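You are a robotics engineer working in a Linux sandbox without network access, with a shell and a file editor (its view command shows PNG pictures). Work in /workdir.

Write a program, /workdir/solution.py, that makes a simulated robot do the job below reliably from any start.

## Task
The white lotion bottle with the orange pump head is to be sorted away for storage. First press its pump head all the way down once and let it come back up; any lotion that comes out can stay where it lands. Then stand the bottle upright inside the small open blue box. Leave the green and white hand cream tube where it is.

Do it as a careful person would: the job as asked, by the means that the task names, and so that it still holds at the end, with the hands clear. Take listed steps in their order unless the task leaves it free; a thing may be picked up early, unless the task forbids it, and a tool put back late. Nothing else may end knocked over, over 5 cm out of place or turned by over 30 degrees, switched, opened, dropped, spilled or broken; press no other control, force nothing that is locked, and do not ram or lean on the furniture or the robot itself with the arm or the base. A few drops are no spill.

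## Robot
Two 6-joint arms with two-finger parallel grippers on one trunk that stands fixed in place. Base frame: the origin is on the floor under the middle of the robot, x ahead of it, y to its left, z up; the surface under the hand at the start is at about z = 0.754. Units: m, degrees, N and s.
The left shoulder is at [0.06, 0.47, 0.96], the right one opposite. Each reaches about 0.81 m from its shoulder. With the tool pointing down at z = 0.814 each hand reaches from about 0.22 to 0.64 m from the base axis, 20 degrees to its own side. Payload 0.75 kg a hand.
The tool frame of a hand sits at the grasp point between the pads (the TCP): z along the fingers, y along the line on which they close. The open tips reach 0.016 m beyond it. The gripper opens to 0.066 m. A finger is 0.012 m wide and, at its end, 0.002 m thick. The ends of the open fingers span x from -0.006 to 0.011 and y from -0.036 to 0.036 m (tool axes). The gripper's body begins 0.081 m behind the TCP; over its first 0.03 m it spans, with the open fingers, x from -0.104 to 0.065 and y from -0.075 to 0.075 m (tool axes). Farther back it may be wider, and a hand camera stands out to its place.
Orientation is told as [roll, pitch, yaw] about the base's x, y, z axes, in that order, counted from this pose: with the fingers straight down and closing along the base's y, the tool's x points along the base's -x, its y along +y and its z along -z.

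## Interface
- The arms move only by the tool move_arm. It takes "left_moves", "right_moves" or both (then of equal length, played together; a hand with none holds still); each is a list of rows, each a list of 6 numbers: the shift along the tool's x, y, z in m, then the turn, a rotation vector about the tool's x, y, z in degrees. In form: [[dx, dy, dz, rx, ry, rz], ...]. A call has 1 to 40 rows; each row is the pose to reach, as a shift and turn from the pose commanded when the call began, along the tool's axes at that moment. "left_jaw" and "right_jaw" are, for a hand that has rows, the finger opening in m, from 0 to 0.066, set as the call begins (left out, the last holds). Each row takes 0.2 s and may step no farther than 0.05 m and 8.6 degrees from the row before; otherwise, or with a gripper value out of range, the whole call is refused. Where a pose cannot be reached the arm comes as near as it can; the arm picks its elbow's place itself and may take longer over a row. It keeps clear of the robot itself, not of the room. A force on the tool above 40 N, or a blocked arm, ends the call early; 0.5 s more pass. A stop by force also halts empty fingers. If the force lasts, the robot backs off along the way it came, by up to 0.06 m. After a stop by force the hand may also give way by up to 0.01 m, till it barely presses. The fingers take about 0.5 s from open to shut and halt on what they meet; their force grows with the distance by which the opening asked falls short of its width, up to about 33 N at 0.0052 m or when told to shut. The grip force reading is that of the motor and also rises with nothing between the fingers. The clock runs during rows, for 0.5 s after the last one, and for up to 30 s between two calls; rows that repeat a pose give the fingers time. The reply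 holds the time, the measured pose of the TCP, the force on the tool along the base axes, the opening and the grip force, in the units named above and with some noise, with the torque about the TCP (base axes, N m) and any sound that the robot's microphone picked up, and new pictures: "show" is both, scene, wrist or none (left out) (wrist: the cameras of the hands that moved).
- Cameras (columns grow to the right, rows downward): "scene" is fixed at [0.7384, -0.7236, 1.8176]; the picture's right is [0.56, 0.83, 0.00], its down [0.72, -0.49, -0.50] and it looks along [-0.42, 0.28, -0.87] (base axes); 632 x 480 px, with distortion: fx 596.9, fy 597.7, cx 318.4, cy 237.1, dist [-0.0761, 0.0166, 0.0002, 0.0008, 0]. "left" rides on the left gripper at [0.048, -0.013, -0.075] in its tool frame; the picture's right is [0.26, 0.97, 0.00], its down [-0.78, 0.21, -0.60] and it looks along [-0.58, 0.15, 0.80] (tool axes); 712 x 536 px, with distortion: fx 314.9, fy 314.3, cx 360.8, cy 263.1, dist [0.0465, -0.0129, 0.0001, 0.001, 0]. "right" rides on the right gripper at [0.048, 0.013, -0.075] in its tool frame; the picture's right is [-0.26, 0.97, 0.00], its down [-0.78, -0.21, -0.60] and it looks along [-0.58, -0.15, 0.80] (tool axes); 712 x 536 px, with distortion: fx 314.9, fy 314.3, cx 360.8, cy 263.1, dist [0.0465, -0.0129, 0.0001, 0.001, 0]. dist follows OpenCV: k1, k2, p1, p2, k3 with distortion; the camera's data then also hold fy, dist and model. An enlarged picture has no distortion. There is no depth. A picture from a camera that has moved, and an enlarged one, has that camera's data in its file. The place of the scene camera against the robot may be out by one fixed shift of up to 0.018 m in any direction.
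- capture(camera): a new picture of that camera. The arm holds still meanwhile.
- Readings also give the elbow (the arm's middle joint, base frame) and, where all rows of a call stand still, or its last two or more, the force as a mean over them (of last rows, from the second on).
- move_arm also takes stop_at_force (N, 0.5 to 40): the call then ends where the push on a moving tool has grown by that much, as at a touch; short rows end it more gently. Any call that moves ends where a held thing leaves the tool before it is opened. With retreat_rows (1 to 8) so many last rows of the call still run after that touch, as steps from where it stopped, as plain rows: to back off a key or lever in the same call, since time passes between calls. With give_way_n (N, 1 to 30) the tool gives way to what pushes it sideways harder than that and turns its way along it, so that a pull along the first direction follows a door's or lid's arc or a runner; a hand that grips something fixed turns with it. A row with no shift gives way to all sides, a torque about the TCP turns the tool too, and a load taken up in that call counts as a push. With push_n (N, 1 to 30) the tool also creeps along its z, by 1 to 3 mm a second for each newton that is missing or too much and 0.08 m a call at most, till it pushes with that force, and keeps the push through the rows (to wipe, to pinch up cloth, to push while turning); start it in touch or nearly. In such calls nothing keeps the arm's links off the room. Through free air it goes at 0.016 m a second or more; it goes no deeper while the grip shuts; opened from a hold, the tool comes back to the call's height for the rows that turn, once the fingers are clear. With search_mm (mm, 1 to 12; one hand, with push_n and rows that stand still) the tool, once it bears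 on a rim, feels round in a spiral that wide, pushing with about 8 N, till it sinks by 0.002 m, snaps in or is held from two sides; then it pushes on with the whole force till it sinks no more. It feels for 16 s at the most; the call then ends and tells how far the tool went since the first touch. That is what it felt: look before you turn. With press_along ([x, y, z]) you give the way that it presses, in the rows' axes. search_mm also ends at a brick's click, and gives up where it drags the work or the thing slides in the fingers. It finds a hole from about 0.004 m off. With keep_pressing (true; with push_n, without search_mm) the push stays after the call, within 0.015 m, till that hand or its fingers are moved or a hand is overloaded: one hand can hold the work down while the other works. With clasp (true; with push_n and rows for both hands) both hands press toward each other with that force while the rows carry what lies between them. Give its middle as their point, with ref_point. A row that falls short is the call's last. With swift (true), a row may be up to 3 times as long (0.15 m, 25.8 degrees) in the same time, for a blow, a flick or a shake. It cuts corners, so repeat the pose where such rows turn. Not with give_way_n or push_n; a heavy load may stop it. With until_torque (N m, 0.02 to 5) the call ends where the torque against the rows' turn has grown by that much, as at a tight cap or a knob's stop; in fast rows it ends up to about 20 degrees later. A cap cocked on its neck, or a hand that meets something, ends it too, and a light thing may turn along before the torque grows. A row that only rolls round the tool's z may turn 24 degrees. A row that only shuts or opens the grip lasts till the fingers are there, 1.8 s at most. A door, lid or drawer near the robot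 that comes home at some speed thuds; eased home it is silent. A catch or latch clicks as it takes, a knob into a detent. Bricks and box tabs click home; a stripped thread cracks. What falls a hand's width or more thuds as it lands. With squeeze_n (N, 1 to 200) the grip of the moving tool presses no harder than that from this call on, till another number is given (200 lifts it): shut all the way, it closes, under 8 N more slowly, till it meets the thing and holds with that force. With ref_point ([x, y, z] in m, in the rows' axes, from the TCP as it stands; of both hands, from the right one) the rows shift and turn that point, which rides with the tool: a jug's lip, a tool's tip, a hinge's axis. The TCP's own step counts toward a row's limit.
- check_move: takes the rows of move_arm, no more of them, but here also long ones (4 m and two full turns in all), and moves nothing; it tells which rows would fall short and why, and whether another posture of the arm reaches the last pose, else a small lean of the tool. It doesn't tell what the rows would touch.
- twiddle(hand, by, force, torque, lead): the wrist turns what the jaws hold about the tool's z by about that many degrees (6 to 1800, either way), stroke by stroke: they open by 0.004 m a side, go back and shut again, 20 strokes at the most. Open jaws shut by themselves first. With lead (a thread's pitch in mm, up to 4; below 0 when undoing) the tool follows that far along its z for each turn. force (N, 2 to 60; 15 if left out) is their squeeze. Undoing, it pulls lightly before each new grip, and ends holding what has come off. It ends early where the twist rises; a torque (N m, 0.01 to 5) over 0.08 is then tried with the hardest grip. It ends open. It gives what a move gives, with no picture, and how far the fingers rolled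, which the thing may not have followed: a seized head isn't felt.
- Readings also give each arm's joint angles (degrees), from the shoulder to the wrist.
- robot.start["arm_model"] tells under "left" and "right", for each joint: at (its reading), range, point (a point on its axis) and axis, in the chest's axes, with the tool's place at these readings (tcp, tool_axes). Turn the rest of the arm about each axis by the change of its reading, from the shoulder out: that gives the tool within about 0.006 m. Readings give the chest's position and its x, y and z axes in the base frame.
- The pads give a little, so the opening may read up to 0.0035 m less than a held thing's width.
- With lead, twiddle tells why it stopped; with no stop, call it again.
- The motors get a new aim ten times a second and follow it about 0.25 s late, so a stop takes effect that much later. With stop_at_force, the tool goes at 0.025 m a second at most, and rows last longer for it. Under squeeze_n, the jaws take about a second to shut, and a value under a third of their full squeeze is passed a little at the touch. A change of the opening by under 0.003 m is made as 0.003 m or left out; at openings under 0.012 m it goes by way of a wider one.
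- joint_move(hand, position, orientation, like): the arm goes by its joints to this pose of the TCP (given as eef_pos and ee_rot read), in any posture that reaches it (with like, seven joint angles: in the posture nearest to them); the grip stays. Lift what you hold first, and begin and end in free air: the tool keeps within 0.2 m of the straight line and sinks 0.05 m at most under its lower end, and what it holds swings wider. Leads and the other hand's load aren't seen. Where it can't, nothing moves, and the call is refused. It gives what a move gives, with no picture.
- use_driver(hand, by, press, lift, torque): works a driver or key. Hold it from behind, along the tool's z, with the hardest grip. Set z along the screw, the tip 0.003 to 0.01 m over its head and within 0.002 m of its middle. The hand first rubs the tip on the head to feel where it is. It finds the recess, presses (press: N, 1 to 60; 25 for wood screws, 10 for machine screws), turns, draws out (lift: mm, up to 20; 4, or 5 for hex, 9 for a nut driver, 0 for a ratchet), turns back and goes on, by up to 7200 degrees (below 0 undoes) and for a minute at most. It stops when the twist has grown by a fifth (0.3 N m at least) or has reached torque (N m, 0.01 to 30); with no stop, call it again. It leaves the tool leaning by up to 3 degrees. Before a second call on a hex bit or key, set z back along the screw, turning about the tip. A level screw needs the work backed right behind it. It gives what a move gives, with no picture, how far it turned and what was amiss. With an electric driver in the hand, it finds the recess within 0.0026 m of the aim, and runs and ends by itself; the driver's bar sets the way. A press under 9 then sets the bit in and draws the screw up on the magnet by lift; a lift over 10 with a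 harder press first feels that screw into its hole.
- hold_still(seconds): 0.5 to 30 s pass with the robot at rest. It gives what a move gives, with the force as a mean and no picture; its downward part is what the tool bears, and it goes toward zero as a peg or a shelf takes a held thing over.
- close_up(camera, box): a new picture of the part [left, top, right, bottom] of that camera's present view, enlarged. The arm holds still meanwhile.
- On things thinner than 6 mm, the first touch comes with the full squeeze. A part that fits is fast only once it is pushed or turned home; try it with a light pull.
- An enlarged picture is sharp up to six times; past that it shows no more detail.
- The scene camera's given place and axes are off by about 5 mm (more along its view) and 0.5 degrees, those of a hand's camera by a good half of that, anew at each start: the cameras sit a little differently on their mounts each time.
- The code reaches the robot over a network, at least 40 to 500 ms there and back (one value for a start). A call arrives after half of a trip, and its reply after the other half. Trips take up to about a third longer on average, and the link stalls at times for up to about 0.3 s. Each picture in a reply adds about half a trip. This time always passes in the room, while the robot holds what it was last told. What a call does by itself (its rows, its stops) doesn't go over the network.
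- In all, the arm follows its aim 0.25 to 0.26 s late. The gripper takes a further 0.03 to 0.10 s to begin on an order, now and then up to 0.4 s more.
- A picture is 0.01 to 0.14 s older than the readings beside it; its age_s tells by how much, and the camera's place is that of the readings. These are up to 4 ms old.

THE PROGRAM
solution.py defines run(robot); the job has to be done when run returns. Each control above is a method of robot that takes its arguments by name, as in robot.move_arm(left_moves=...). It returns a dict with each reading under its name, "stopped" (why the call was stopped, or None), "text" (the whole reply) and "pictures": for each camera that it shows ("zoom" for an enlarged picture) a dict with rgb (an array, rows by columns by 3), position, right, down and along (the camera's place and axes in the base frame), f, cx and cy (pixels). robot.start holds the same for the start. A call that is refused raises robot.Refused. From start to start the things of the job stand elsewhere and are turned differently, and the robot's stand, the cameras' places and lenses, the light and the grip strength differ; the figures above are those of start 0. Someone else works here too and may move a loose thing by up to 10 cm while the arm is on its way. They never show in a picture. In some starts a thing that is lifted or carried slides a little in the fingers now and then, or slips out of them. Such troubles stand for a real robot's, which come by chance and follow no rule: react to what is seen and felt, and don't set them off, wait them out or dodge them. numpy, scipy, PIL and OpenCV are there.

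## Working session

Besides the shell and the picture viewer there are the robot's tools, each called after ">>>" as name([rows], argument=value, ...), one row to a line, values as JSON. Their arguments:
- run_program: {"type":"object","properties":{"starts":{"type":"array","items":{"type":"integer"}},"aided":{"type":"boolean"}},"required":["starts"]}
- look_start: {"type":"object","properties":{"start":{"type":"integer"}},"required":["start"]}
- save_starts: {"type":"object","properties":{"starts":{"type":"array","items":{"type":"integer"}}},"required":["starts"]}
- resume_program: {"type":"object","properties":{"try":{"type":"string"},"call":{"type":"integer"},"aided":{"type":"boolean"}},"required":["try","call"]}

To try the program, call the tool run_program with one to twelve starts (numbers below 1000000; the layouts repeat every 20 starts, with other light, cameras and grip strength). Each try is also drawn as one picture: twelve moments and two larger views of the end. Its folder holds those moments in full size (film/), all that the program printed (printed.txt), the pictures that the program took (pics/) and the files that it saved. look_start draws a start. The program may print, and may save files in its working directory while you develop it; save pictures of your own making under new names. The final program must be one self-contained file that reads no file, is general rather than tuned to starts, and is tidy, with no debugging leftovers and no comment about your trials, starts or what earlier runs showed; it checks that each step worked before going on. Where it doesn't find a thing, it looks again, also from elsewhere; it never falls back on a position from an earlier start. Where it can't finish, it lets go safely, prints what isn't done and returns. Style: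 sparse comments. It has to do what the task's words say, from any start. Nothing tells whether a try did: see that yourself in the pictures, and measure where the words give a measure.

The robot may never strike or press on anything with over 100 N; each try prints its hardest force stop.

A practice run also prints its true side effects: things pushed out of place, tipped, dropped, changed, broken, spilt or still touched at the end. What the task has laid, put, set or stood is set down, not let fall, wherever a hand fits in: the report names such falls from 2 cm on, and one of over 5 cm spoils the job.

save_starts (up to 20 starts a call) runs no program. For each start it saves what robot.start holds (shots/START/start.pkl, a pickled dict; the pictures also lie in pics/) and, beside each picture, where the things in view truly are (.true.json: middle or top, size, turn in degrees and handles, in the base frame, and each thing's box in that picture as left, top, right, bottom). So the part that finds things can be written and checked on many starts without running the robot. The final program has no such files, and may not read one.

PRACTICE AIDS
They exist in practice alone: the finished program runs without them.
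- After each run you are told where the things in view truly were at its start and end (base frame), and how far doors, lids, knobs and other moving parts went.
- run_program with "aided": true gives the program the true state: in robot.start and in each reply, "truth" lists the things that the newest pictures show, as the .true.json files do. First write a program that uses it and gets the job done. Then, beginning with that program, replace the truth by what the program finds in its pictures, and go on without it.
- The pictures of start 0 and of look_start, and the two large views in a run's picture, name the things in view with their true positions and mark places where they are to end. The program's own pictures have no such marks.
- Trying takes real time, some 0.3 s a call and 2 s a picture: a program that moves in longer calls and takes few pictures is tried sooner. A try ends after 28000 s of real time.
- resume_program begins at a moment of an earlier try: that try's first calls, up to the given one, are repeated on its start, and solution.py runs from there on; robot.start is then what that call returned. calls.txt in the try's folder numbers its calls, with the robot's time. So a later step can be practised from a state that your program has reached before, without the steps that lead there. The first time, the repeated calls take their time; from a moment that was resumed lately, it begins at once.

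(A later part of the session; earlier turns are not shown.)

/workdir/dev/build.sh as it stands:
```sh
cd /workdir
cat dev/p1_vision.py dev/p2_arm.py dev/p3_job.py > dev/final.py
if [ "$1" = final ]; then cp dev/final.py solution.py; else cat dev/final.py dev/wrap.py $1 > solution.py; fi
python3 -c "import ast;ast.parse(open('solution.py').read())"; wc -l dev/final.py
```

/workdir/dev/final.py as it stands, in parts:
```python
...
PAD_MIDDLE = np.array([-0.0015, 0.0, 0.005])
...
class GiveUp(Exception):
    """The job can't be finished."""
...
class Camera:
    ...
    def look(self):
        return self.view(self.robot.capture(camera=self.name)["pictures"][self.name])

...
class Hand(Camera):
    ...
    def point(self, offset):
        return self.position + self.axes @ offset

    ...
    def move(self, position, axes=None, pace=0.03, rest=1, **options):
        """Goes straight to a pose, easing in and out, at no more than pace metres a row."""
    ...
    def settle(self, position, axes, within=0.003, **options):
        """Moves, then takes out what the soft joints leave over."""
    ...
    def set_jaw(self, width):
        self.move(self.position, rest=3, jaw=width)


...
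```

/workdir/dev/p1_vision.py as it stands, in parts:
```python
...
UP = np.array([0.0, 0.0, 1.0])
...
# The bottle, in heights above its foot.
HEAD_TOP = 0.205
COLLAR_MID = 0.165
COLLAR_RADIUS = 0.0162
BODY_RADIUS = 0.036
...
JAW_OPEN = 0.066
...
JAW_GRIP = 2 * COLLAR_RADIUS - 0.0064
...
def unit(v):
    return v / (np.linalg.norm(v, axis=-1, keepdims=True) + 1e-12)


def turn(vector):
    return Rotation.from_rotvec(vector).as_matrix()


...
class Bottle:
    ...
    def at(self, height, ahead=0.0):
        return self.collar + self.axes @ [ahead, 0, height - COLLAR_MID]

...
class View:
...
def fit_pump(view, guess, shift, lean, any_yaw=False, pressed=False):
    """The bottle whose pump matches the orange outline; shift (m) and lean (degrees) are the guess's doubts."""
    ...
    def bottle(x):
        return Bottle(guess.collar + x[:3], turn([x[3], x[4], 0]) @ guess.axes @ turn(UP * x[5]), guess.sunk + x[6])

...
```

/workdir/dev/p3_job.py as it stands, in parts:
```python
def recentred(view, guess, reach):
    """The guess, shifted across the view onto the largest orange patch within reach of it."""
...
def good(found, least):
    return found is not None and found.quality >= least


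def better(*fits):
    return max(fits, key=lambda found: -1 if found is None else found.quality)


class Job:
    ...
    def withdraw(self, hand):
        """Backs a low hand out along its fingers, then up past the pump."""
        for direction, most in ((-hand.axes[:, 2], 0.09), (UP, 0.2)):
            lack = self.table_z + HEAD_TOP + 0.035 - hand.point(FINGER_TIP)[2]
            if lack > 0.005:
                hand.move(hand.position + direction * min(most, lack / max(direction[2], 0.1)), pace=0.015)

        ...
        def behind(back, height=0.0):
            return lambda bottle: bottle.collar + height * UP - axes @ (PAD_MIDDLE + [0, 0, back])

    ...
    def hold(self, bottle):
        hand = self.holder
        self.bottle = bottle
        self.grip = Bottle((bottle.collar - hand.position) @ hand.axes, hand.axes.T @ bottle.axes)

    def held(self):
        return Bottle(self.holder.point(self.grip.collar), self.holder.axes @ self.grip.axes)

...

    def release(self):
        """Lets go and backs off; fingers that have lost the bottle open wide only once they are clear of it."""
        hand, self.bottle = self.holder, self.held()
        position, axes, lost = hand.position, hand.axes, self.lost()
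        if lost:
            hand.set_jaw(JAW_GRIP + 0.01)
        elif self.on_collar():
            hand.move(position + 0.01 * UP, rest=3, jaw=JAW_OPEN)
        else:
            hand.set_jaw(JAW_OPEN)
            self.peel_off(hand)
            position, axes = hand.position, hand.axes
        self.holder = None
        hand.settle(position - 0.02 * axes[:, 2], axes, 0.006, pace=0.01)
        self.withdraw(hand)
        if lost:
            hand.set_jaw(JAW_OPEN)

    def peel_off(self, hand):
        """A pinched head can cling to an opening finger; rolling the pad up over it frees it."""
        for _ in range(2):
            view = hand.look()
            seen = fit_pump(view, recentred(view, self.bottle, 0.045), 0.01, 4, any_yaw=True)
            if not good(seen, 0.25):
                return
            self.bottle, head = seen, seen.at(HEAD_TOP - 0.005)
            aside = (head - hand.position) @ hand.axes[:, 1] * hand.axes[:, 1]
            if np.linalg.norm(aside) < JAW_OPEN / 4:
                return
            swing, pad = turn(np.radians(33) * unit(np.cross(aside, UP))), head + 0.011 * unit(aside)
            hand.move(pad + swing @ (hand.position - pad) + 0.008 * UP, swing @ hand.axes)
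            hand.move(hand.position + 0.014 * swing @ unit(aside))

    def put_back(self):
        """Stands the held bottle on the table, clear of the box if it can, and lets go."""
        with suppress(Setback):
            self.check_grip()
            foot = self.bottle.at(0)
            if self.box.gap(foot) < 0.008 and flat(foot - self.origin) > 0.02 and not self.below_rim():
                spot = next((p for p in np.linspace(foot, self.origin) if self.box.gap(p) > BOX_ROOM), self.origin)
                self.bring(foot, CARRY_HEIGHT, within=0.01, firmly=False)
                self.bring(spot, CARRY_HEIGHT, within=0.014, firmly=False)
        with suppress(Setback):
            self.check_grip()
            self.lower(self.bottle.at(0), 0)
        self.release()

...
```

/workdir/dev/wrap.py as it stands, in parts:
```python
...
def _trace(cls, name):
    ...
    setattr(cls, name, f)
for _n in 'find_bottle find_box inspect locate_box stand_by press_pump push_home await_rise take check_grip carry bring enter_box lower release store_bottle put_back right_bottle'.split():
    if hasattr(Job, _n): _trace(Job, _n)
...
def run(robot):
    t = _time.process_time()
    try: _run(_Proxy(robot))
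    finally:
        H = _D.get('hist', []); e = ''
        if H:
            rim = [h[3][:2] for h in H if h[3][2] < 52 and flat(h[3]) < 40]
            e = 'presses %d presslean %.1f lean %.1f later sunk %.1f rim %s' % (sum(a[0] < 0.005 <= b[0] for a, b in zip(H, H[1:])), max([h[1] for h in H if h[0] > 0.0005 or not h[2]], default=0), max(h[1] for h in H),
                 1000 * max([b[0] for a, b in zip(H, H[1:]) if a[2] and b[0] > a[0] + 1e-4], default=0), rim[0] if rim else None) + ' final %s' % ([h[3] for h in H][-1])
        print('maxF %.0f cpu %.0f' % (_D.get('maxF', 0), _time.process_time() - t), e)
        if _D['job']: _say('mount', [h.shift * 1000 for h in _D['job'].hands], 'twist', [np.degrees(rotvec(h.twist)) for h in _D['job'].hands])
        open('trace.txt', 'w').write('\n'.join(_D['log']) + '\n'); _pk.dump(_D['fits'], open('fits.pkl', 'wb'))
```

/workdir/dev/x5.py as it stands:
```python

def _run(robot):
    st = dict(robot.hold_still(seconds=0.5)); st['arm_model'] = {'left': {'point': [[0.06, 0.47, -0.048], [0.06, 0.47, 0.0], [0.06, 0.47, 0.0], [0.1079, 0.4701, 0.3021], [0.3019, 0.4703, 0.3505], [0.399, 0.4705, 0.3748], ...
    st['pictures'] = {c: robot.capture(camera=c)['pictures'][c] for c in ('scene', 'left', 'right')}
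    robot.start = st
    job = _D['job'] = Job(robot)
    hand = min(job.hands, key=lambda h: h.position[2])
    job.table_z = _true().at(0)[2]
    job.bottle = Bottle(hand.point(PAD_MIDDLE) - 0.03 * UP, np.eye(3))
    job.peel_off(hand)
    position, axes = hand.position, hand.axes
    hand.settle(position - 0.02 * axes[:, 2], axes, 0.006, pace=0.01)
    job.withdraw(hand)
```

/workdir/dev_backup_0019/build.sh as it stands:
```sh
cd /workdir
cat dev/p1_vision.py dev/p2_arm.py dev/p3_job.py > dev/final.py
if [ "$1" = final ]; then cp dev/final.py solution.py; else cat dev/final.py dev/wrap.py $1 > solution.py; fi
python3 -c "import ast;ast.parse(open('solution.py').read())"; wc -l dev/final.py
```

```bash
cd /workdir && sed -n 100,160p runs/042_start19616/trace.txt | sed 's/  */ /g' | cut -c1-230; for d in runs/042_*; do echo $d $(grep -o "w 0.032[0-9]* [0-9.]*" $d/trace.txt | awk '{s+=$3;n++} END{print s/n}'); done;  grep -o "w 0.032[0-9]* [0-9.]*" runs/026_start19616/trace.txt | head -3; ls runs/042_start19616/pics | grep png | sed -n 30,60p | tr '\n' ' '
```

```text
 = inspect collar err [-1.9 7.3 5.6] foot err [-1.9 7.3 5.6] 
 #75 100.3 r 4 [471.5 -5.3 920.5] [ -1.5 -52. 18.6] F [ -5.3 -10.1 3.1] w 0.0324 21.0 j-59,37 ['foot-box [-145. 181.1 -3.2]'] | [476. -11.3 912.7] lean 0.5 sunk -0.0
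check_grip
 #76 pump q0.49 [474.5 -4.5 918.1] lean 1.3 sunk -0.0 err [-1.5 6.9 5.3]
 #76 pump q0.55 [474.7 -5. 917.8] lean 3.1 sunk -0.0 err [-1.3 6.3 5.1]
 #76 pump q0.05 [449.3 -1.4 906.3] lean 1.8 sunk -0.0 err [-26.7 9.9 -6.4]
 = check_grip collar err [-1.3 6.3 5.1] foot err [-4.4 -0.4 5.3] 
 grip [ 0.2 -0.8 4.3] [-45.5 3.2 -34.7]
carry right tilt 50 heads [17.9 6.3] cost 1.3 
 #77 103.4 r 6 [469.7 -6.1 924.1] [ -4.1 -49.5 20.9] F [ -4.2 -6.1 -10.4] w 0.0324 20.6 j-54,40 ['foot-box [-150.9 175.4 0.4]'] | [473.9 -11.7 916.2] lean 2.7 sunk -0.0
check_grip
 #78 pump q0.51 [472.7 -6.1 920.9] lean 5.9 sunk -0.0 err [-1.3 5.7 4.7]
 = check_grip collar err [-1.3 5.7 4.7] foot err [-5.2 -2.6 5.4] 
 grip [ 0.3 -0.9 4.3] [-45.4 3.3 -34.9]
bring 
 #79 105.6 r 3 [471.8 -3.9 934.3] [ 1.7 -53.3 16.1] F [12.2 22.6 -9.4] w 0.0324 21.0 j-60,36 ['foot-box [-141.3 190.4 10.9]'] | [476.7 -9.7 926.7] lean 2.4 sunk -0.0
check_grip
 #80 pump q0.54 [475. -3.5 931.3] lean 0.5 sunk -0.0 err [-1.6 6.2 4.6]
 = check_grip collar err [-1.6 6.2 4.6] foot err [-5.4 -1.3 4.4] 
 grip [ 0.3 -0.8 4.4] [-45.3 3.1 -34.9]
locate_box 
 #81 pump q0.85 [473.1 -11.4 928.8] lean 1.6 sunk -0.0 err [-3.5 -1.7 2.1]
 #82 box q0.73 [ 618. -186.5 752.8] from [ 74.9 44. 151.1] err [-3. 7.5] relerr [2.4 8.8]
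 = locate_box collar err [-1.6 6.2 4.6] foot err [-5.4 -1.3 4.4] FUSED [2.4 8.8]
bring 
 #83 110.6 r 6 [501.6 -45.7 949.2] [ 3.9 -54.5 12. ] F [ 0.4 -2. -0.8] w 0.0259 0.0 j-62,33 stopped in row 6 (right hand): the held thing left the tool; the comma ['foot-box [-116.3 169.8 0.1]'] | [512.3 -44.8 914.6] lean 7.6 sunk
check_grip
!! check_grip Setback('the bottle slipped out of the fingers')
!! bring Setback('the bottle slipped out of the fingers')
!! carry Setback('the bottle slipped out of the fingers')
!! store_bottle Setback('the bottle slipped out of the fingers')
put_back
check_grip
!! check_grip Setback('the bottle slipped out of the fingers')
check_grip
!! check_grip Setback('the bottle slipped out of the fingers')
release
 #84 112.5 r 4 [501.6 -45.8 949.2] [ 3.8 -54.5 12. ] F [ 0.5 -0.5 -1.2] w 0.0358 0.1 j-62,33 ['foot-box [-124. 166. 0.2]'] | [509.9 -40.9 915.1] lean 6.4 sunk -0.0
 #85 114.3 r 4 [488. -49.2 946.6] [ 2.4 -53.8 13.3] F [13.5 16. -5. ] w 0.036 0.2 j-63,34 | [499.9 -43.9 914.2] lean 5.8 sunk -0.0
 #86 115.8 r 3 [485.6 -51.3 948.1] [ 2.9 -53.3 12.8] F [12.9 17.3 -9.8] w 0.0358 0.1 j-62,34 | [496.9 -45.6 914.2] lean 5.2 sunk -0.0
 #87 117.3 r 3 [485.6 -52.2 956.8] [ 2.9 -53.8 12.9] F [ 10.2 13.3 -10.5] w 0.0358 0.2 j-62,34 | [495.8 -46.9 922.1] lean 6.2 sunk -0.0
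 #88 120.3 r 10 [ 424.5 -73.1 1009.9] [ 3. -54.5 12.7] F [11.8 17.6 -6.9] w 0.0358 0.0 j-60,40 | [433.5 -67.3 974.1] lean 6.2 sunk -0.0
 #89 122.2 r 4 [ 423.4 -73.4 1009.5] [ 3. -54.4 12.7] F [11.6 17.8 -8.1] w 0.0658 0.0 j-60,40 | [428.3 -50.9 974.5] lean 9.3 sunk -0.0
find_bottle
 #91 pump q0.56 [428.4 -49. 979.7] lean 3.1 sunk 0.0 err [-1.3 5.6 4.5]
store_bottle
locate_box 
 #92 pump q0.56 [428.6 -43.5 981.1] lean 6.9 sunk 0.0 err [-0.2 7.3 6.6]
 #93 box q0.71 [ 617.4 -190.9 752.8] from [ 74.8 43.4 151. ] err [-3.6 3.1] relerr [-19.8 24.7]
 = locate_box collar err [-0.5 2.1 5.3] foot err [ 16.3 -21.5 2.7] FUSED [-19.8 24.7]
stand_by left 
 #95 127.7 l 2 [ 252.3 242.2 1112.3] [ 0. -39.4 -49.7] F [-2.9 7.2 -9.6] w 0.066 0.1 j-0,56 | [429.6 -54.7 975.2] lean 3.5 sunk -0.0
take right tilt 40 heads [28.8 26.6] cost 0.7
 #96 129.8 r 6 [ 363. -85.9 1064.4] [ -3.1 -41.1 31.1] F [ 2.9 2.5 -14.5] w 0.0658 0.0 j-29,50 | [ 359.9 -61.9 1029.2] lean 5.4 sunk -0.0
inspect right 
 #97 pump q0.88 [ 358.3 -58.8 1032.5] lean 9.1 sunk 0.0 err [-0.3 1.7 4. ]
!! inspect Setback('the bottle has moved')
!! take Setback('the bottle has moved')
!! store_bottle Setback('the bottle has moved')
find_bottle
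 #99 pump q0.70 [ 357.4 -62. 1031.3] lean 7.1 sunk 0.0 err [-0.7 -0.4 2.7]
runs/042_start117 32.8062
runs/042_start119 32.481
runs/042_start19616 20.7484
runs/042_start242 27.8032
runs/042_start3 32.6952
runs/042_start389 32.6318
runs/042_start46 32.8348
runs/042_start52 32.9296
runs/042_start5303 32.85
runs/042_start63 30.74
runs/042_start9707 32.8739
w 0.0324 20.7
w 0.0324 21.3
w 0.0324 20.5
072_scene.png 075_right.png 080_right.png 083_right.png 085_right.png 088_right.png 090_right.png 093_right.png 095_right.png 096_zoom.png 097_zoom.png 107_scene.png 108_zoom.png 109_zoom.png 110_zoom.png 111_scene.png 114_right.png 115_scene.png 116_zoom.png 117_zoom.png 118_zoom.png 119_scene.png 122_right.png 123_scene.png 124_zoom.png 126_scene.png 127_zoom.png 128_zoom.png 129_zoom.png 130_scene.png 133_right.png 
```

```bash
cd /workdir && python3 - <<'E'
p='dev/p3_job.py'; s=open(p).read()
old=s[s.index("    def release(self):"):s.index("    def put_back(self")]
new='''    def release(self):
        """Lets go and backs off; fingers that have lost the bottle open wide only once they are clear of it."""
        hand, self.bottle = self.holder, self.held()
        position, axes, lost = hand.position, hand.axes, self.lost()
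        if lost:
            self.bottle.collar[2] = self.table_z + COLLAR_MID
            hand.set_jaw(JAW_GRIP + 0.01)
        else:
            hand.move(position + 0.01 * UP, rest=3, jaw=JAW_OPEN)
        self.holder = None
        rolls = [33, -66]
        while not self.back_off(hand, position, axes):
            if not rolls:
                raise GiveUp("the bottle clings to a finger")
            self.peel_off(hand, rolls.pop(0))
            position, axes = hand.position, hand.axes
        if lost:
            hand.set_jaw(JAW_OPEN)

    def sight_head(self, hand):
        """Where the pump head is, in the axes of a hand close to it."""
        view = hand.look()
        seen = fit_pump(view, self.bottle, 0.01, 2)
        if not good(seen, 0.6):
            seen = better(seen, fit_pump(view, recentred(view, self.bottle, 0.07), 0.03, 5, any_yaw=True))
        if good(seen, 0.25):
            self.bottle = seen
        return (self.bottle.at(HEAD_MID) - hand.position) @ hand.axes

    def back_off(self, hand, position, axes):
        """Leaves the bottle, first by a little; tells whether it stays behind."""
        head = self.sight_head(hand)
        for retreat in (lambda: hand.settle(position - 0.025 * axes[:, 2], axes, 0.006, pace=0.01),
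                        lambda: self.withdraw(hand)):
            start, before = hand.position, head
            retreat()
            head = self.sight_head(hand)
            if np.linalg.norm(head - before) < 0.5 * np.linalg.norm(hand.position - start) - 0.003:
                return False
        return True

    def peel_off(self, hand, roll):
        """Rolls a finger off the head that clings to it, with the bottle's foot just over the table."""
        hand.set_jaw(JAW_OPEN)
        side = self.sight_head(hand)[1]
        away = np.sign(np.sign(side) * JAW_OPEN / 2 - side) * hand.axes[:, 1]
        swing, pad = turn(np.radians(roll) * unit(np.cross(away, UP))), self.bottle.at(HEAD_MID) + 0.011 * away
        lift = self.table_z + 0.008 - self.bottle.at(0)[2]
        hand.settle(hand.position + lift * UP, hand.axes, 0.006, pace=0.012)
        pad[2] += lift
        hand.move(pad + swing @ (hand.position - pad), swing @ hand.axes)
        hand.move(hand.position + 0.014 * swing @ away)

'''
s=s.replace(old,new)
open(p,'w').write(s)
p='dev/p1_vision.py'; s=open(p).read()
s=s.replace("HEAD_TOP = 0.205\n","HEAD_TOP = 0.205\nHEAD_MID = 0.2\n")
open(p,'w').write(s)
s=open('dev/x5.py').read()
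s=s[:s.index("    job.table_z")]+'''    job.bottle = Bottle(hand.point(PAD_MIDDLE) - 0.03 * UP, np.eye(3))
    job.sight_head(hand)
    job.table_z = job.bottle.at(0)[2] - 0.001
    job.holder = hand
    job.hold(job.bottle)
    if hand.width < 0.024: Job.lost = lambda self: False
    job.release()
_trace(Job, 'peel_off'); _trace(Job, 'back_off')
'''
open('dev/x5.py','w').write(s)
E
sh dev/build.sh dev/x5.py; sed -n '/^def fit_pump/,/^def /p' dev/p1_vision.py
```

```text
1281 dev/final.py
def fit_pump(view, guess, shift, lean, any_yaw=False, pressed=False):
    """The bottle whose pump matches the orange outline; shift (m) and lean (degrees) are the guess's doubts."""
    middle = guess.at(0.185)
    mask, pixels = pump_outline(view, middle)
    if len(pixels) < 25:
        return None
    noise = max(0.5, 0.00025 * view.scale(middle))
    doubt = np.r_[np.broadcast_to(shift, 3), np.radians([lean, lean, 60]), 0.02 if pressed else 1e-5]
    lit = (view.clear > 0) & (view.val > 0.45 * np.median(view.val[mask]))

    def bottle(x):
        return Bottle(guess.collar + x[:3], turn([x[3], x[4], 0]) @ guess.axes @ turn(UP * x[5]), guess.sunk + x[6])

    def misfit(x, soft):
        gap = outside(view, bottle(x).pump(), pixels) / (noise * soft)
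        knee = np.where(gap > 0, 2.0, 1.0)
        return np.r_[0.5 * np.sign(gap) * knee * np.sqrt(np.log1p((gap / knee) ** 2)), (x - wanted(x)) / doubt]

    def wanted(x):
        return np.r_[np.zeros(5), x[5] * any_yaw, 0]

    def solve(x, soft, rounds):
        return least_squares(misfit, x, x_scale=[0.005] * 3 + [0.05, 0.05, 0.2, 0.005], args=(soft,),
                             max_nfev=rounds, ftol=1e-3)

    def rated(x):
        found = bottle(solve(solve(x, 3, 12).x, 1, 20).x)
        close = np.mean(np.abs(outside(view, found.pump(), pixels)) < 2.5 * noise)
        drawn = view.cover(found.pump())
        overlap = (drawn & mask).sum() / ((drawn & lit) | mask).sum()
        return replace(found, quality=float(close * overlap))

    start = np.array([1e-3] * 5 + [0.1, 0])
    best = rated(solve(start, 10, 12).x)
    if any_yaw and best.quality < 0.8:
        rough = [solve(start + np.eye(7)[5] * yaw, 10, 10) for yaw in np.radians(np.arange(45, 360, 45))]
        rough.sort(key=lambda result: result.cost)
        best = max([best] + [rated(result.x) for result in rough[:2]], key=lambda found: found.quality)
    return best


def edge_field(view, blur):
```

>>> resume_program(try="runs/031_start389", call=83, aided=true)

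```text
start 389: the program ran to its end; ended at 87 s after 21 calls; force stops 0; side effects: none; picture: runs/043_start389/film.png
truly, at the start (base frame, m): body lotion pump bottle pump middle [0.446, 0.204, 0.941], slid to -0.0 (shut 0.0, open 0.013); body lotion pump bottle middle [0.456, 0.204, 0.831], turned 5.0 degrees; card box top [0.463, -0.057, 0.747], turned 87.0 degrees; hand cream tube middle [0.311, 0.217, 0.813], turned -46.0 degrees; gift box middle [0.463, -0.057, 0.769], turned 87.0 degrees
truly, at the end (base frame, m): body lotion pump bottle pump middle [0.439, 0.16, 0.941], slid to -0.0 (shut 0.0, open 0.013); body lotion pump bottle middle [0.449, 0.159, 0.831], turned -2.0 degrees; card box top [0.463, -0.057, 0.747], turned 87.0 degrees; hand cream tube middle [0.311, 0.217, 0.813], turned -46.0 degrees; gift box middle [0.463, -0.057, 0.769], turned 87.0 degrees
truly, parts that move: body lotion pump bottle pump slides from 0 (shut) to 13 (open) mm: -0 at the start, -0 to 0.1 on the way, -0 at the end
maxF 20 cpu 2 presses 0 presslean 9.6 lean 9.6 later sunk 0.0 rim None final [-14.  216.   -4.3]
```

>>> resume_program(try="runs/028_start119", call=648, aided=true)

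```text
start 119: the program ran to its end; ended at 872 s after 22 calls; force stops 0; side effects: none; picture: runs/044_start119/film.png
truly, at the start (base frame, m): body lotion pump bottle pump middle [0.389, -0.761, 0.957], slid to -0.0 (shut 0.0, open 0.013); body lotion pump bottle middle [0.392, -0.77, 0.847], turned -71.0 degrees; card box top [0.28, -1.045, 0.762], turned 56.0 degrees
truly, at the end (base frame, m): body lotion pump bottle pump middle [0.237, -1.05, 0.961], slid to -0.0 (shut 0.0, open 0.013); body lotion pump bottle middle [0.239, -1.06, 0.851], turned -78.0 degrees; card box top [0.26, -1.055, 0.762], turned 57.0 degrees; gift box middle [0.26, -1.055, 0.784], turned 57.0 degrees; binder clip middle [0.441, -1.152, 1.156], turned -49.0 degrees; glue stick middle [0.374, -1.204, 1.197], turned 141.0 degrees; muscle gel tube middle [0.437, -1.254, 1.204], turned 141.0 degrees; bandage roll middle [0.543, -1.233, 1.171]; oil dropper bottle middle [0.492, -1.298, 1.188], turned 149.0 degrees
truly, parts that move: body lotion pump bottle pump slides from 0 (shut) to 13 (open) mm: -0 at the start, -0 to -0 on the way, -0 at the end
maxF 28 cpu 2 presses 0 presslean 4.4 lean 4.4 later sunk 0.0 rim [-19.6  -6.6] final [-21.   -5.    0.2]
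```

>>> resume_program(try="runs/042_start19616", call=83, aided=true)

```text
start 19616: the program ran to its end; ended at 141 s after 22 calls; force stops 0; side effects: none; picture: runs/045_start19616/film.png
truly, at the start (base frame, m): body lotion pump bottle pump middle [0.466, -0.014, 0.946], slid to -0.0 (shut 0.0, open 0.013); body lotion pump bottle middle [0.475, -0.013, 0.836], turned 10.0 degrees; card box top [0.621, -0.194, 0.751], turned 102.0 degrees; hand cream tube middle [0.314, 0.111, 0.817], turned -45.0 degrees
truly, at the end (base frame, m): body lotion pump bottle pump middle [0.46, -0.031, 0.946], slid to -0.0 (shut 0.0, open 0.013); body lotion pump bottle middle [0.469, -0.029, 0.836], turned 6.0 degrees; card box top [0.621, -0.194, 0.751], turned 102.0 degrees; hand cream tube middle [0.314, 0.111, 0.817], turned -45.0 degrees; gift box middle [0.621, -0.194, 0.773], turned 102.0 degrees
truly, parts that move: body lotion pump bottle pump slides from 0 (shut) to 13 (open) mm: -0 at the start, -0 to 13 on the way, -0 at the end; binder clip jaw turns from 0 (shut) to 40 (open) degrees: -0 at the start, -0 to -0 on the way, -0 at the end
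maxF 26 cpu 2 presses 0 presslean 8.9 lean 8.9 later sunk 0.0 rim None final [-152.9  165.1   -3.2]
```

```bash
cd /workdir && for d in $(ls -d runs/* | tail -3); do echo $d; sed 's/  */ /g; s/F \[[^]]*\] //' $d/trace.txt | cut -c1-170; done
```

```text
runs/043_start389
 #5 pump q0.59 [445.7 190.1 911.4] lean 3.2 sunk 0.0 err [-10.3 -12.9 2.7]
 #5 pump q0.60 [445.9 190.2 911.4] lean 3.2 sunk 0.0 err [-10.1 -12.8 2.6]
release
 #6 71.9 l 4 [444.6 192.4 940.9] [ -5.1 -48.7 9.2] w 0.0657 0.1 j-64,42 ['foot-box [ -5. 238. -4.3]'] | [458. 181. 907.7] lean 0.0 sunk -0.0
back_off left 
 #7 pump q0.88 [449.5 168.9 913.3] lean 3.4 sunk 0.0 err [ -8.5 -12.1 5.6]
 #8 73.8 l 5 [430.3 190.3 958.9] [ -6.3 -49.6 10.5] w 0.0657 0.3 j-63,44 | [445.7 174.5 925.1] lean 8.3 sunk -0.0
 #9 pump q0.93 [436.5 163.2 930.6] lean 10.5 sunk 0.0 err [ -9.5 -10.6 6.1]
peel_off left 
 #10 75.4 l 4 [430.2 190.2 958.9] [ -6.3 -49.6 10.5] w 0.0657 0.6 j-63,44 | [445.3 174.5 924.6] lean 8.3 sunk -0.0
 #11 pump q0.94 [436.6 162.5 930.4] lean 12.0 sunk 0.0 err [ -8.4 -12.7 5.3]
 #12 76.8 l 3 [429.6 191.3 955.5] [ -8.3 -50.1 12.4] w 0.0657 0.2 j-66,44 | [445.7 175.4 922.5] lean 9.6 sunk -0.0
 #13 77.8 l 2 [430.4 190.5 951.2] [ -8.1 -50.2 12. ] w 0.0657 0.1 j-67,43 | [445.7 176.2 918.2] lean 5.4 sunk -0.0
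 #14 78.7 l 2 [429.1 190.7 943.1] [ -6.3 -49.5 10.3] w 0.0657 0.0 j-66,43 | [442.9 178.7 911.2] lean 1.4 sunk -0.0
 #15 81.1 l 9 [431.5 177.5 923.5] [-47.6 -38.2 39.9] w 0.0657 0.1 j-115,25 | [449. 169. 909.3] lean 3.2 sunk 0.1
 #16 82.0 l 2 [431.6 170.8 928.7] [-46.9 -38.1 39.7] w 0.0657 0.3 j-109,25 | [449. 162.3 908.2] lean 1.1 sunk 0.0
back_off left 
 #17 pump q0.20 [420.3 153.5 919.6] lean 14.6 sunk 0.0 err [-28.7 -8.9 11.4]
 #17 pump q0.88 [435.3 154. 909.8] lean 4.0 sunk 0.0 err [-13.7 -8.3 1.5]
 #18 83.9 l 5 [414.2 173.7 943. ] [-47.4 -37.8 39.9] w 0.0657 0.1 j-104,26 | [449. 159. 907.7] lean 0.0 sunk -0.0
 #19 pump q0.94 [433.9 149.9 909.7] lean 3.0 sunk 0.0 err [-15.1 -9.1 2. ]
 #20 86.8 l 10 [342.1 199.7 994.6] [-48. -38.1 40.2] w 0.0657 0.1 j-82,33 | [449. 159. 907.7] lean 0.0 sunk -0.0
 #21 pump q0.97 [433.7 146. 912.3] lean 3.2 sunk 0.0 err [-15.3 -13. 4.6]
mount [array([-1.3, 0.3, -0.7]), array([-5.1, -0.2, -1.1])] twist [array([0., 0., 0.]), array([0., 0., 0.])]
runs/044_start119
 #5 pump q0.80 [ 275.6 -1050.4 924.8] lean 3.7 sunk 0.0 err [ 1. -6.3 -3.4]
release
 #6 849.0 r 4 [ 270. -1048.4 957.2] [ 4.6 -32.2 -72.9] w 0.066 0.1 j5,48 ['foot-box [-19.6 -6.6 1.4]'] | [ 255. -1055. 928.2] lean 2.3 sunk -0.0
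back_off right 
 #7 pump q0.54 [ 257. -1064.5 919.3] lean 3.5 sunk 0.0 err [ 2. -9.5 -8.9]
 #7 pump q0.98 [ 257. -1064.3 919.5] lean 2.8 sunk 0.0 err [ 2. -9.3 -8.8]
 #8 852.0 r 5 [ 266.9 -1039.8 957.9] [ 4.4 -31.4 -72.3] w 0.066 0.1 j5,48 | [ 253.2 -1048.7 928.7] lean 4.0 sunk -0.0
 #9 853.6 r 3 [ 264.8 -1038. 971.4] [ 4.9 -32.4 -72.9] w 0.066 0.1 j6,48 | [ 250.3 -1046.3 942.2] lean 4.4 sunk -0.0
 #10 855.0 r 2 [ 263.8 -1037.8 975.4] [ 4.7 -32.8 -72.8] w 0.066 0.2 j5,48 | [ 249.3 -1046.4 946.2] lean 4.2 sunk -0.0
 #11 pump q0.98 [ 250.2 -1055.3 937.5] lean 3.2 sunk 0.0 err [ 1. -8.9 -8.7]
peel_off right 
 #12 857.6 r 4 [ 263.7 -1037.7 975.3] [ 4.7 -32.8 -72.8] w 0.066 0.0 j5,48 | [ 249.3 -1046.4 946.2] lean 4.2 sunk -0.0
 #13 pump q0.98 [ 250.2 -1055.4 937.5] lean 3.3 sunk 0.0 err [ 1. -9. -8.7]
 #14 859.9 r 2 [ 263.8 -1038.3 974.2] [ 4.7 -33. -72.8] w 0.066 0.2 j5,47 | [ 249.3 -1046.4 945.2] lean 4.2 sunk -0.0
 #15 862.6 r 9 [ 261.9 -1040. 992.1] [-35.1 -32.4 -51.7] w 0.066 0.0 j-41,49 | [ 239. -1060. 927.2] lean 0.0 sunk -0.0
 #16 864.0 r 2 [ 251.6 -1043. 990.5] [-35.1 -31.4 -51.8] w 0.066 0.0 j-40,49 | [ 239. -1060. 927.2] lean 0.0 sunk -0.0
back_off right 
 #17 pump q0.98 [ 241.7 -1066.6 910.9] lean 4.6 sunk 0.0 err [ 2.7 -6.6 -16.4]
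 #18 866.9 r 5 [ 255.8 -1029.4 992.1] [-34.9 -29.9 -51.8] w 0.066 0.0 j-40,51 | [ 239. -1060. 927.2] lean 0.0 sunk -0.0
 #19 868.5 r 3 [ 256.1 -1025.3 1004.8] [-34.9 -31. -51.9] w 0.066 0.1 j-40,51 | [ 239. -1060. 927.2] lean 0.0 sunk -0.0
 #20 pump q0.98 [ 242.4 -1066.4 910.4] lean 4.7 sunk 0.0 err [ 3.4 -6.4 -16.8]
 #21 870.9 r 3 [ 258.7 -1017.9 1014.1] [-35. -31.2 -51.8] w 0.066 0.0 j-40,52 | [ 239. -1060. 927.2] lean 0.0 sunk -0.0
 #22 pump q0.98 [ 242.9 -1065.9 910.3] lean 4.6 sunk -0.0 err [ 3.9 -5.9 -16.9]
mount [array([-1. , -1.7, -6.9]), array([-1.4, -0.6, 4.6])] twist [array([0., 0., 0.]), array([0., 0., 0.])]
runs/045_start19616
 #5 pump q0.63 [506.3 -39. 918.6] lean 2.8 sunk -0.0 err [-6. 5.8 4. ]
release
 #6 116.7 r 4 [501.6 -45.7 949.2] [ 3.8 -54.6 12. ] w 0.0358 0.1 j-63,33 ['foot-box [-127.9 164.2 0.4]'] | [509.9 -41.3 915.1] lean 7.1 sunk -0.0
back_off right 
 #7 pump q0.62 [505.2 -35.2 918.9] lean 3.9 sunk -0.0 err [-6.2 5.7 3.7]
 #8 119.4 r 5 [483.9 -50.9 948.1] [ 2.4 -53.8 13.3] w 0.036 0.1 j-63,34 | [494.3 -45.9 914.2] lean 5.9 sunk -0.0
 #9 120.9 r 3 [482.2 -53. 950.2] [ 2.3 -53.3 13.1] w 0.0358 0.1 j-62,34 | [489.5 -49. 915.6] lean 7.2 sunk -0.0
 #10 122.5 r 3 [481.9 -52.7 960.4] [ 3.3 -53.9 12.5] w 0.0358 0.1 j-62,34 | [489.5 -48.3 926.1] lean 6.2 sunk -0.0
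 #11 pump q0.63 [485. -41.9 929.8] lean 4.3 sunk -0.0 err [-5.1 5.6 3.6]
peel_off right 
 #12 125.2 r 4 [482.1 -52.8 962.1] [ 3.1 -54.2 12.7] w 0.0658 0.0 j-62,34 | [487.3 -31.5 927.5] lean 8.9 sunk -0.0
 #13 pump q0.51 [489.3 -30.5 933.1] lean 3.9 sunk -0.0 err [2.1 3.3 5. ]
 #13 pump q0.94 [493.4 -29.5 931. ] lean 1.8 sunk -0.0 err [6.2 4.3 2.9]
 #14 127.7 r 2 [482. -52.7 961.6] [ 3.6 -54.5 12.3] w 0.0655 0.1 j-63,34 | [486.8 -36.8 928.7] lean 4.3 sunk -0.0
 #15 130.4 r 9 [479.1 -43.5 955.3] [ 52.6 -41.9 -24.8] w 0.0658 0.1 j-125,11 | [466.8 -29. 912.7] lean 0.8 sunk -0.0
 #16 131.8 r 2 [476.2 -37.9 958.8] [ 51.8 -41.8 -24.5] w 0.0658 0.1 j-113,11 | [469.7 -29.6 912.7] lean 0.6 sunk -0.0
back_off right 
 #17 pump q0.11 [433.9 -29.1 943.2] lean 0.7 sunk -0.0 err [-35.8 0.5 30.5]
 #17 pump q0.94 [466.2 -22.7 915.6] lean 2.2 sunk -0.0 err [-3.5 6.9 2.9]
 #18 134.7 r 5 [460.1 -47.6 972.4] [ 52.3 -41.7 -24.6] w 0.0658 0.1 j-114,12 | [469.7 -29.6 912.7] lean 0.6 sunk -0.0
 #19 pump q0.97 [466.4 -22.7 916. ] lean 1.9 sunk -0.0 err [-3.3 6.9 3.3]
 #20 138.1 r 8 [ 411.3 -85.8 1005.8] [ 52.7 -41.8 -24.8] w 0.0658 0.0 j-107,13 | [469.7 -29.6 912.7] lean 0.6 sunk -0.0
 #21 pump q0.96 [467.4 -22.8 917.9] lean 1.9 sunk -0.0 err [-2.3 6.8 5.2]
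 #22 140.7 r 4 [ 411.3 -85.8 1005.8] [ 52.7 -41.8 -24.8] w 0.0658 0.1 j-107,13 | [469.7 -29.6 912.7] lean 0.6 sunk -0.0
mount [array([ 1. , -0.3, -4.9]), array([-3.2, 0.1, -0.1])] twist [array([0., 0., 0.]), array([0., 0., 0.])]
```

```bash
cd /workdir && sed -i "s/put_back right_bottle'/put_back peel_off back_off'/" dev/wrap.py && sed -i "s/^_trace(Job, 'peel_off').*//" dev/x5.py && sed -i "s/print('maxF %.0f cpu %.0f' % (_D.get('maxF', 0), _time.process_time() - t), e)/print('maxF %.0f cpu %.0f peels %d' % (_D.get('maxF', 0), _time.process_time() - t, sum(l.startswith('peel_off') for l in _D['log'])), e)/" dev/wrap.py && sh dev/build.sh
```

```text
1281 dev/final.py
```

>>> run_program(starts=[19616,46,9707,52,3,242,389,401,412,434,455,478], aided=true)

```text
start 19616: the program ran to its end; ended at 170 s after 128 calls; force stops 0; side effects: none; picture: runs/046_start19616/film.png
truly, at the start (base frame, m): body lotion pump bottle pump middle [0.466, -0.014, 0.946], slid to -0.0 (shut 0.0, open 0.013); body lotion pump bottle middle [0.475, -0.013, 0.836], turned 10.0 degrees; card box top [0.621, -0.194, 0.751], turned 102.0 degrees; hand cream tube middle [0.314, 0.111, 0.817], turned -45.0 degrees
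truly, at the end (base frame, m): body lotion pump bottle pump middle [0.611, -0.193, 0.95], slid to -0.0 (shut 0.0, open 0.013); body lotion pump bottle middle [0.621, -0.194, 0.84], turned -2.0 degrees; card box top [0.62, -0.194, 0.752], turned 102.0 degrees; hand cream tube middle [0.314, 0.111, 0.817], turned -45.0 degrees
truly, parts that move: body lotion pump bottle pump slides from 0 (shut) to 13 (open) mm: -0 at the start, -0 to 13 on the way, -0 at the end; binder clip jaw turns from 0 (shut) to 40 (open) degrees: -0 at the start, -0 to -0 on the way, -0 at the end
maxF 33 cpu 9 peels 0 presses 1 presslean 1.4 lean 3.4 later sunk 0.0 rim [3.7 3.7] final [ 1.   0.  -0.8]

start 46: the program ran to its end; ended at 202 s after 163 calls; force stops 0; side effects: none; picture: runs/046_start46/film.png
truly, at the start (base frame, m): body lotion pump bottle pump middle [0.387, 0.109, 0.952], slid to -0.0 (shut 0.0, open 0.013); body lotion pump bottle middle [0.395, 0.115, 0.842], turned 40.0 degrees; card box top [0.495, -0.061, 0.758], turned -11.0 degrees; hand cream tube middle [0.27, 0.118, 0.824], turned -45.0 degrees; gift box middle [0.495, -0.061, 0.78], turned -11.0 degrees
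truly, at the end (base frame, m): body lotion pump bottle pump middle [0.49, -0.066, 0.956], slid to -0.0 (shut 0.0, open 0.013); body lotion pump bottle middle [0.499, -0.061, 0.846], turned 28.0 degrees; card box top [0.495, -0.061, 0.758], turned -11.0 degrees; hand cream tube middle [0.27, 0.118, 0.824], turned -45.0 degrees
truly, parts that move: body lotion pump bottle pump slides from 0 (shut) to 13 (open) mm: -0 at the start, -0 to 13 on the way, -0 at the end; binder clip jaw turns from 0 (shut) to 40 (open) degrees: -0 at the start, -0 to -0 on the way, -0 at the end
Trying again: the bottle slipped out of the fingers
maxF 30 cpu 13 peels 0 presses 1 presslean 1.2 lean 2.6 later sunk 0.0 rim [2.9 0.9] final [ 4.   0.  -0.3]

start 9707: the program ran to its end; ended at 199 s after 177 calls; force stops 0; side effects: none; picture: runs/046_start9707/film.png
truly, at the start (base frame, m): body lotion pump bottle pump middle [0.432, 0.136, 0.953], slid to -0.0 (shut 0.0, open 0.013); body lotion pump bottle middle [0.432, 0.146, 0.843], turned 90.0 degrees; card box top [0.63, -0.065, 0.759], turned -162.0 degrees; hand cream tube middle [0.412, 0.291, 0.825], turned -44.0 degrees
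truly, at the end (base frame, m): body lotion pump bottle pump middle [0.624, -0.07, 0.957], slid to -0.0 (shut 0.0, open 0.013); body lotion pump bottle middle [0.628, -0.061, 0.847], turned 65.0 degrees; card box top [0.63, -0.065, 0.759], turned -162.0 degrees; hand cream tube middle [0.412, 0.291, 0.825], turned -44.0 degrees
truly, parts that move: body lotion pump bottle pump slides from 0 (shut) to 13 (open) mm: -0 at the start, -0 to 13 on the way, -0 at the end; binder clip jaw turns from 0 (shut) to 40 (open) degrees: -0 at the start, -0 to -0 on the way, -0 at the end
maxF 35 cpu 14 peels 0 presses 1 presslean 1.2 lean 2.8 later sunk 0.0 rim [-0.1  3.9] final [-2.   4.  -0.3]

start 52: the program ran to its end; ended at 155 s after 142 calls; force stops 0; side effects: none; picture: runs/046_start52/film.png
truly, at the start (base frame, m): body lotion pump bottle pump middle [0.436, 0.23, 0.94], slid to -0.0 (shut 0.0, open 0.013); body lotion pump bottle middle [0.426, 0.232, 0.83], turned 169.0 degrees; card box top [0.468, -0.115, 0.746], turned -44.0 degrees; white plastic pouch middle [0.266, 0.616, 0.748]; gift box middle [0.468, -0.115, 0.768], turned -44.0 degrees; clear tape middle [0.308, 0.564, 0.751]
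truly, at the end (base frame, m): body lotion pump bottle pump middle [0.481, -0.118, 0.944], slid to -0.0 (shut 0.0, open 0.013); body lotion pump bottle middle [0.471, -0.118, 0.834], turned 180.0 degrees; card box top [0.468, -0.115, 0.746], turned -44.0 degrees; hand cream tube middle [0.283, 0.289, 0.812], turned -50.0 degrees
truly, parts that move: body lotion pump bottle pump slides from 0 (shut) to 13 (open) mm: -0 at the start, -0 to 13 on the way, -0 at the end; binder clip jaw turns from 0 (shut) to 40 (open) degrees: -0 at the start, -0 to -0 on the way, -0 at the end
maxF 36 cpu 11 peels 0 presses 1 presslean 1.0 lean 4.3 later sunk 0.0 rim [-1.9 -4. ] final [ 3.  -3.  -0.3]

start 3: the program ran to its end; ended at 135 s after 123 calls; force stops 0; side effects: none; picture: runs/046_start3/film.png
truly, at the start (base frame, m): body lotion pump bottle pump middle [0.411, 0.098, 0.951], slid to -0.0 (shut 0.0, open 0.013); body lotion pump bottle middle [0.415, 0.089, 0.841], turned -65.0 degrees; card box top [0.577, 0.01, 0.756], turned -128.0 degrees; clear tape middle [0.268, 0.721, 0.761]; white plastic pouch middle [0.221, 0.768, 0.759]
truly, at the end (base frame, m): body lotion pump bottle pump middle [0.57, 0.016, 0.955], slid to -0.0 (shut 0.0, open 0.013); body lotion pump bottle middle [0.576, 0.008, 0.845], turned -47.0 degrees; card box top [0.577, 0.01, 0.756], turned -128.0 degrees; hand cream tube middle [0.279, 0.253, 0.822], turned -44.0 degrees
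truly, parts that move: body lotion pump bottle pump slides from 0 (shut) to 13 (open) mm: -0 at the start, -0 to 13 on the way, -0 at the end; binder clip jaw turns from 0 (shut) to 40 (open) degrees: -0 at the start, -0 to -0 on the way, -0 at the end
maxF 34 cpu 9 peels 0 presses 1 presslean 0.8 lean 5.1 later sunk 0.0 rim [-0.9 -4.4] final [-1.  -2.   0.2]

start 242: the program ran to its end; ended at 173 s after 181 calls; force stops 0; side effects: none; picture: runs/046_start242/film.png
truly, at the start (base frame, m): body lotion pump bottle pump middle [0.456, 0.13, 0.943], slid to -0.0 (shut 0.0, open 0.013); body lotion pump bottle middle [0.449, 0.137, 0.834], turned 134.0 degrees; card box top [0.548, -0.131, 0.749], turned -77.0 degrees; hand cream tube middle [0.311, 0.255, 0.815], turned -51.0 degrees; gift box middle [0.548, -0.131, 0.771], turned -77.0 degrees
truly, at the end (base frame, m): body lotion pump bottle pump middle [0.556, -0.137, 0.947], slid to -0.0 (shut 0.0, open 0.013); body lotion pump bottle middle [0.549, -0.13, 0.838], turned 136.0 degrees; card box top [0.548, -0.131, 0.749], turned -77.0 degrees; hand cream tube middle [0.311, 0.255, 0.815], turned -51.0 degrees
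truly, parts that move: body lotion pump bottle pump slides from 0 (shut) to 13 (open) mm: -0 at the start, -0 to 13 on the way, -0 at the end; binder clip jaw turns from 0 (shut) to 40 (open) degrees: -0 at the start, -0 to -0 on the way, -0 at the end
maxF 32 cpu 14 peels 0 presses 1 presslean 1.2 lean 2.1 later sunk 0.0 rim [ 5.7 -1.1] final [1.  1.  0.2]

start 389: the program ran to its end; ended at 130 s after 160 calls; force stops 0; side effects: none; picture: runs/046_start389/film.png
truly, at the start (base frame, m): body lotion pump bottle pump middle [0.446, 0.204, 0.941], slid to -0.0 (shut 0.0, open 0.013); body lotion pump bottle middle [0.456, 0.204, 0.831], turned 5.0 degrees; card box top [0.463, -0.057, 0.747], turned 87.0 degrees; hand cream tube middle [0.311, 0.217, 0.813], turned -46.0 degrees; gift box middle [0.463, -0.057, 0.769], turned 87.0 degrees
truly, at the end (base frame, m): body lotion pump bottle pump middle [0.458, -0.05, 0.945], slid to -0.0 (shut 0.0, open 0.013); body lotion pump bottle middle [0.464, -0.058, 0.835], turned -50.0 degrees; card box top [0.463, -0.057, 0.747], turned 87.0 degrees; hand cream tube middle [0.311, 0.217, 0.813], turned -46.0 degrees
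truly, parts that move: body lotion pump bottle pump slides from 0 (shut) to 13 (open) mm: -0 at the start, -0 to 13 on the way, -0 at the end; binder clip jaw turns from 0 (shut) to 40 (open) degrees: -0 at the start, -0 to -0 on the way, -0 at the end
Trying again: the bottle slipped out of the fingers
maxF 31 cpu 12 peels 0 presses 1 presslean 1.6 lean 3.2 later sunk 0.0 rim [ 0.  -1.9] final [ 1.  -1.  -0.3]

start 401: the program ran to its end; ended at 125 s after 115 calls; force stops 0; side effects: none; picture: runs/046_start401/film.png
truly, at the start (base frame, m): body lotion pump bottle pump middle [0.399, -0.655, 0.958], slid to -0.0 (shut 0.0, open 0.013); body lotion pump bottle middle [0.407, -0.649, 0.848], turned 38.0 degrees; card box top [0.359, -0.839, 0.764], turned -115.0 degrees; hand cream tube middle [0.512, -0.595, 0.83], turned -141.0 degrees
truly, at the end (base frame, m): body lotion pump bottle pump middle [0.352, -0.848, 0.962], slid to -0.0 (shut 0.0, open 0.013); body lotion pump bottle middle [0.359, -0.841, 0.852], turned 44.0 degrees; card box top [0.359, -0.839, 0.764], turned -115.0 degrees; gift box middle [0.359, -0.839, 0.786], turned -115.0 degrees; hand cream tube middle [0.512, -0.595, 0.83], turned -141.0 degrees
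truly, parts that move: body lotion pump bottle pump slides from 0 (shut) to 13 (open) mm: -0 at the start, -0 to 13 on the way, -0 at the end; binder clip jaw turns from 0 (shut) to 40 (open) degrees: -0 at the start, -0 to -0 on the way, -0 at the end
maxF 35 cpu 9 peels 0 presses 1 presslean 1.1 lean 2.7 later sunk 0.0 rim [ 2. -2.] final [ 0.  -2.  -0.3]

start 412: the program ran to its end; ended at 139 s after 118 calls; force stops 0; side effects: none; picture: runs/046_start412/film.png
truly, at the start (base frame, m): body lotion pump bottle pump middle [0.479, -0.598, 0.958], slid to -0.0 (shut 0.0, open 0.013); body lotion pump bottle middle [0.474, -0.59, 0.848], turned 124.0 degrees; card box top [0.257, -0.865, 0.763], turned -89.0 degrees; hand cream tube middle [0.412, -0.449, 0.829], turned -95.0 degrees
truly, at the end (base frame, m): body lotion pump bottle pump middle [0.255, -0.875, 0.962], slid to -0.0 (shut 0.0, open 0.013); body lotion pump bottle middle [0.258, -0.865, 0.852], turned 76.0 degrees; gift box middle [0.257, -0.865, 0.785], turned -89.0 degrees
truly, parts that move: body lotion pump bottle pump slides from 0 (shut) to 13 (open) mm: -0 at the start, -0 to 13 on the way, -0 at the end; binder clip jaw turns from 0 (shut) to 40 (open) degrees: -0 at the start, -0 to -0 on the way, -0 at the end
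maxF 31 cpu 10 peels 0 presses 1 presslean 1.8 lean 2.4 later sunk 0.0 rim [ 2. -3.] final [1.  0.  0.2]

start 434: the program ran to its end; ended at 235 s after 209 calls; force stops 0; side effects: none; picture: runs/046_start434/film.png
truly, at the start (base frame, m): body lotion pump bottle pump middle [0.569, -0.694, 0.957], slid to -0.0 (shut 0.0, open 0.013); body lotion pump bottle middle [0.567, -0.704, 0.847], turned -101.0 degrees; card box top [0.355, -0.95, 0.763], turned 56.0 degrees
truly, at the end (base frame, m): body lotion pump bottle pump middle [0.365, -0.95, 0.961], slid to -0.0 (shut 0.0, open 0.013); body lotion pump bottle middle [0.356, -0.954, 0.851], turned -160.0 degrees; card box top [0.355, -0.95, 0.763], turned 56.0 degrees; hand cream tube middle [0.509, -0.603, 0.829], turned -94.0 degrees
truly, parts that move: body lotion pump bottle pump slides from 0 (shut) to 13 (open) mm: -0 at the start, -0 to 13 on the way, -0 at the end; binder clip jaw turns from 0 (shut) to 40 (open) degrees: -0 at the start, -0 to -0 on the way, -0 at the end
Trying again: the bottle slipped out of the fingers
Trying again: the bottle slipped out of the fingers
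maxF 32 cpu 15 peels 0 presses 1 presslean 1.5 lean 4.4 later sunk 0.0 rim [ 2.8 -5.9] final [ 1.  -4.  -0.3]

start 455: the program ran to its end; ended at 127 s after 129 calls; force stops 0; side effects: none; picture: runs/046_start455/film.png
truly, at the start (base frame, m): body lotion pump bottle pump middle [0.41, 0.101, 0.95], slid to -0.0 (shut 0.0, open 0.013); body lotion pump bottle middle [0.412, 0.111, 0.84], turned 80.0 degrees; card box top [0.549, -0.147, 0.755], turned 70.0 degrees; hand cream tube middle [0.274, 0.081, 0.821], turned -44.0 degrees; gift box middle [0.549, -0.147, 0.777], turned 70.0 degrees
truly, at the end (base frame, m): body lotion pump bottle pump middle [0.545, -0.153, 0.954], slid to -0.0 (shut 0.0, open 0.013); body lotion pump bottle middle [0.548, -0.144, 0.844], turned 68.0 degrees; card box top [0.549, -0.147, 0.755], turned 70.0 degrees; hand cream tube middle [0.274, 0.081, 0.821], turned -44.0 degrees
truly, parts that move: body lotion pump bottle pump slides from 0 (shut) to 13 (open) mm: -0 at the start, -0 to 13 on the way, -0 at the end; binder clip jaw turns from 0 (shut) to 40 (open) degrees: -0 at the start, -0 to -0 on the way, -0 at the end
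maxF 31 cpu 10 peels 0 presses 1 presslean 1.8 lean 1.8 later sunk 0.0 rim [0.9 3.7] final [-1.   3.   0.2]

start 478: the program ran to its end; ended at 153 s after 182 calls; force stops 0; side effects: none; picture: runs/046_start478/film.png
truly, at the start (base frame, m): body lotion pump bottle pump middle [0.424, 0.174, 0.948], slid to -0.0 (shut 0.0, open 0.013); body lotion pump bottle middle [0.43, 0.181, 0.838], turned 50.0 degrees; card box top [0.609, -0.038, 0.754], turned 139.0 degrees; hand cream tube middle [0.428, 0.312, 0.82], turned -46.0 degrees
truly, at the end (base frame, m): body lotion pump bottle pump middle [0.602, -0.044, 0.952], slid to -0.0 (shut 0.0, open 0.013); body lotion pump bottle middle [0.61, -0.038, 0.842], turned 35.0 degrees; card box top [0.609, -0.038, 0.754], turned 139.0 degrees; hand cream tube middle [0.428, 0.312, 0.82], turned -46.0 degrees
truly, parts that move: body lotion pump bottle pump slides from 0 (shut) to 13 (open) mm: -0 at the start, -0 to 13 on the way, -0 at the end; binder clip jaw turns from 0 (shut) to 40 (open) degrees: -0 at the start, -0 to -0 on the way, -0 at the end
maxF 31 cpu 16 peels 0 presses 1 presslean 1.8 lean 4.5 later sunk 0.0 rim [ 2.1 -0.2] final [ 1.   0.  -0.3]
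```

```bash
cd /workdir && sh dev/build.sh final && cp solution.py dev/good_v3.py && awk 'length>120{print FILENAME": "FNR}' solution.py; python3 - <<'E'
import ast,re,collections
s=open('solution.py').read(); t=ast.parse(s)
names=set()
for n in ast.walk(t):
    if isinstance(n,(ast.FunctionDef,ast.ClassDef)): names.add(n.name)
    if isinstance(n,ast.Name) and isinstance(n.ctx,ast.Store): names.add(n.id)
    if isinstance(n,ast.alias): names.add(n.asname or n.name)
c=collections.Counter(re.findall(r'\w+',s))
print('used once:',[n for n in names if c[n]<2])
E
grep -n "#\|open(\|truth\|print(" solution.py
```

```text
1281 dev/final.py
used once: ['run']
17:# The bottle, in heights above its foot.
32:# Narrow enough for the full squeeze on the collar, too wide to pinch the head of a bottle that slips.
34:# A finger's outline in tool axes, y counted from its pad: inner edge, tip, outer ridge.
81:# Convex parts about the collar's middle, with the nozzle along x.
435:# Easy distances from shoulder to wrist; beyond them the joints' friction reads as a large force.
795:    # Looking
917:    # Moving
946:    # Pressing
1013:    # Carrying
1081:                # Stay short: far out, the loaded arm can push but hardly pull back.
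1143:                # Bearing down on the head would work the pump.
1268:                print("Trying again:", setback)
1277:            print("Stopping:", trouble)
1279:        print("Not done: the pump hasn't been pressed all the way down.")
1281:        print("Not done: the bottle doesn't stand in the blue box.")
```

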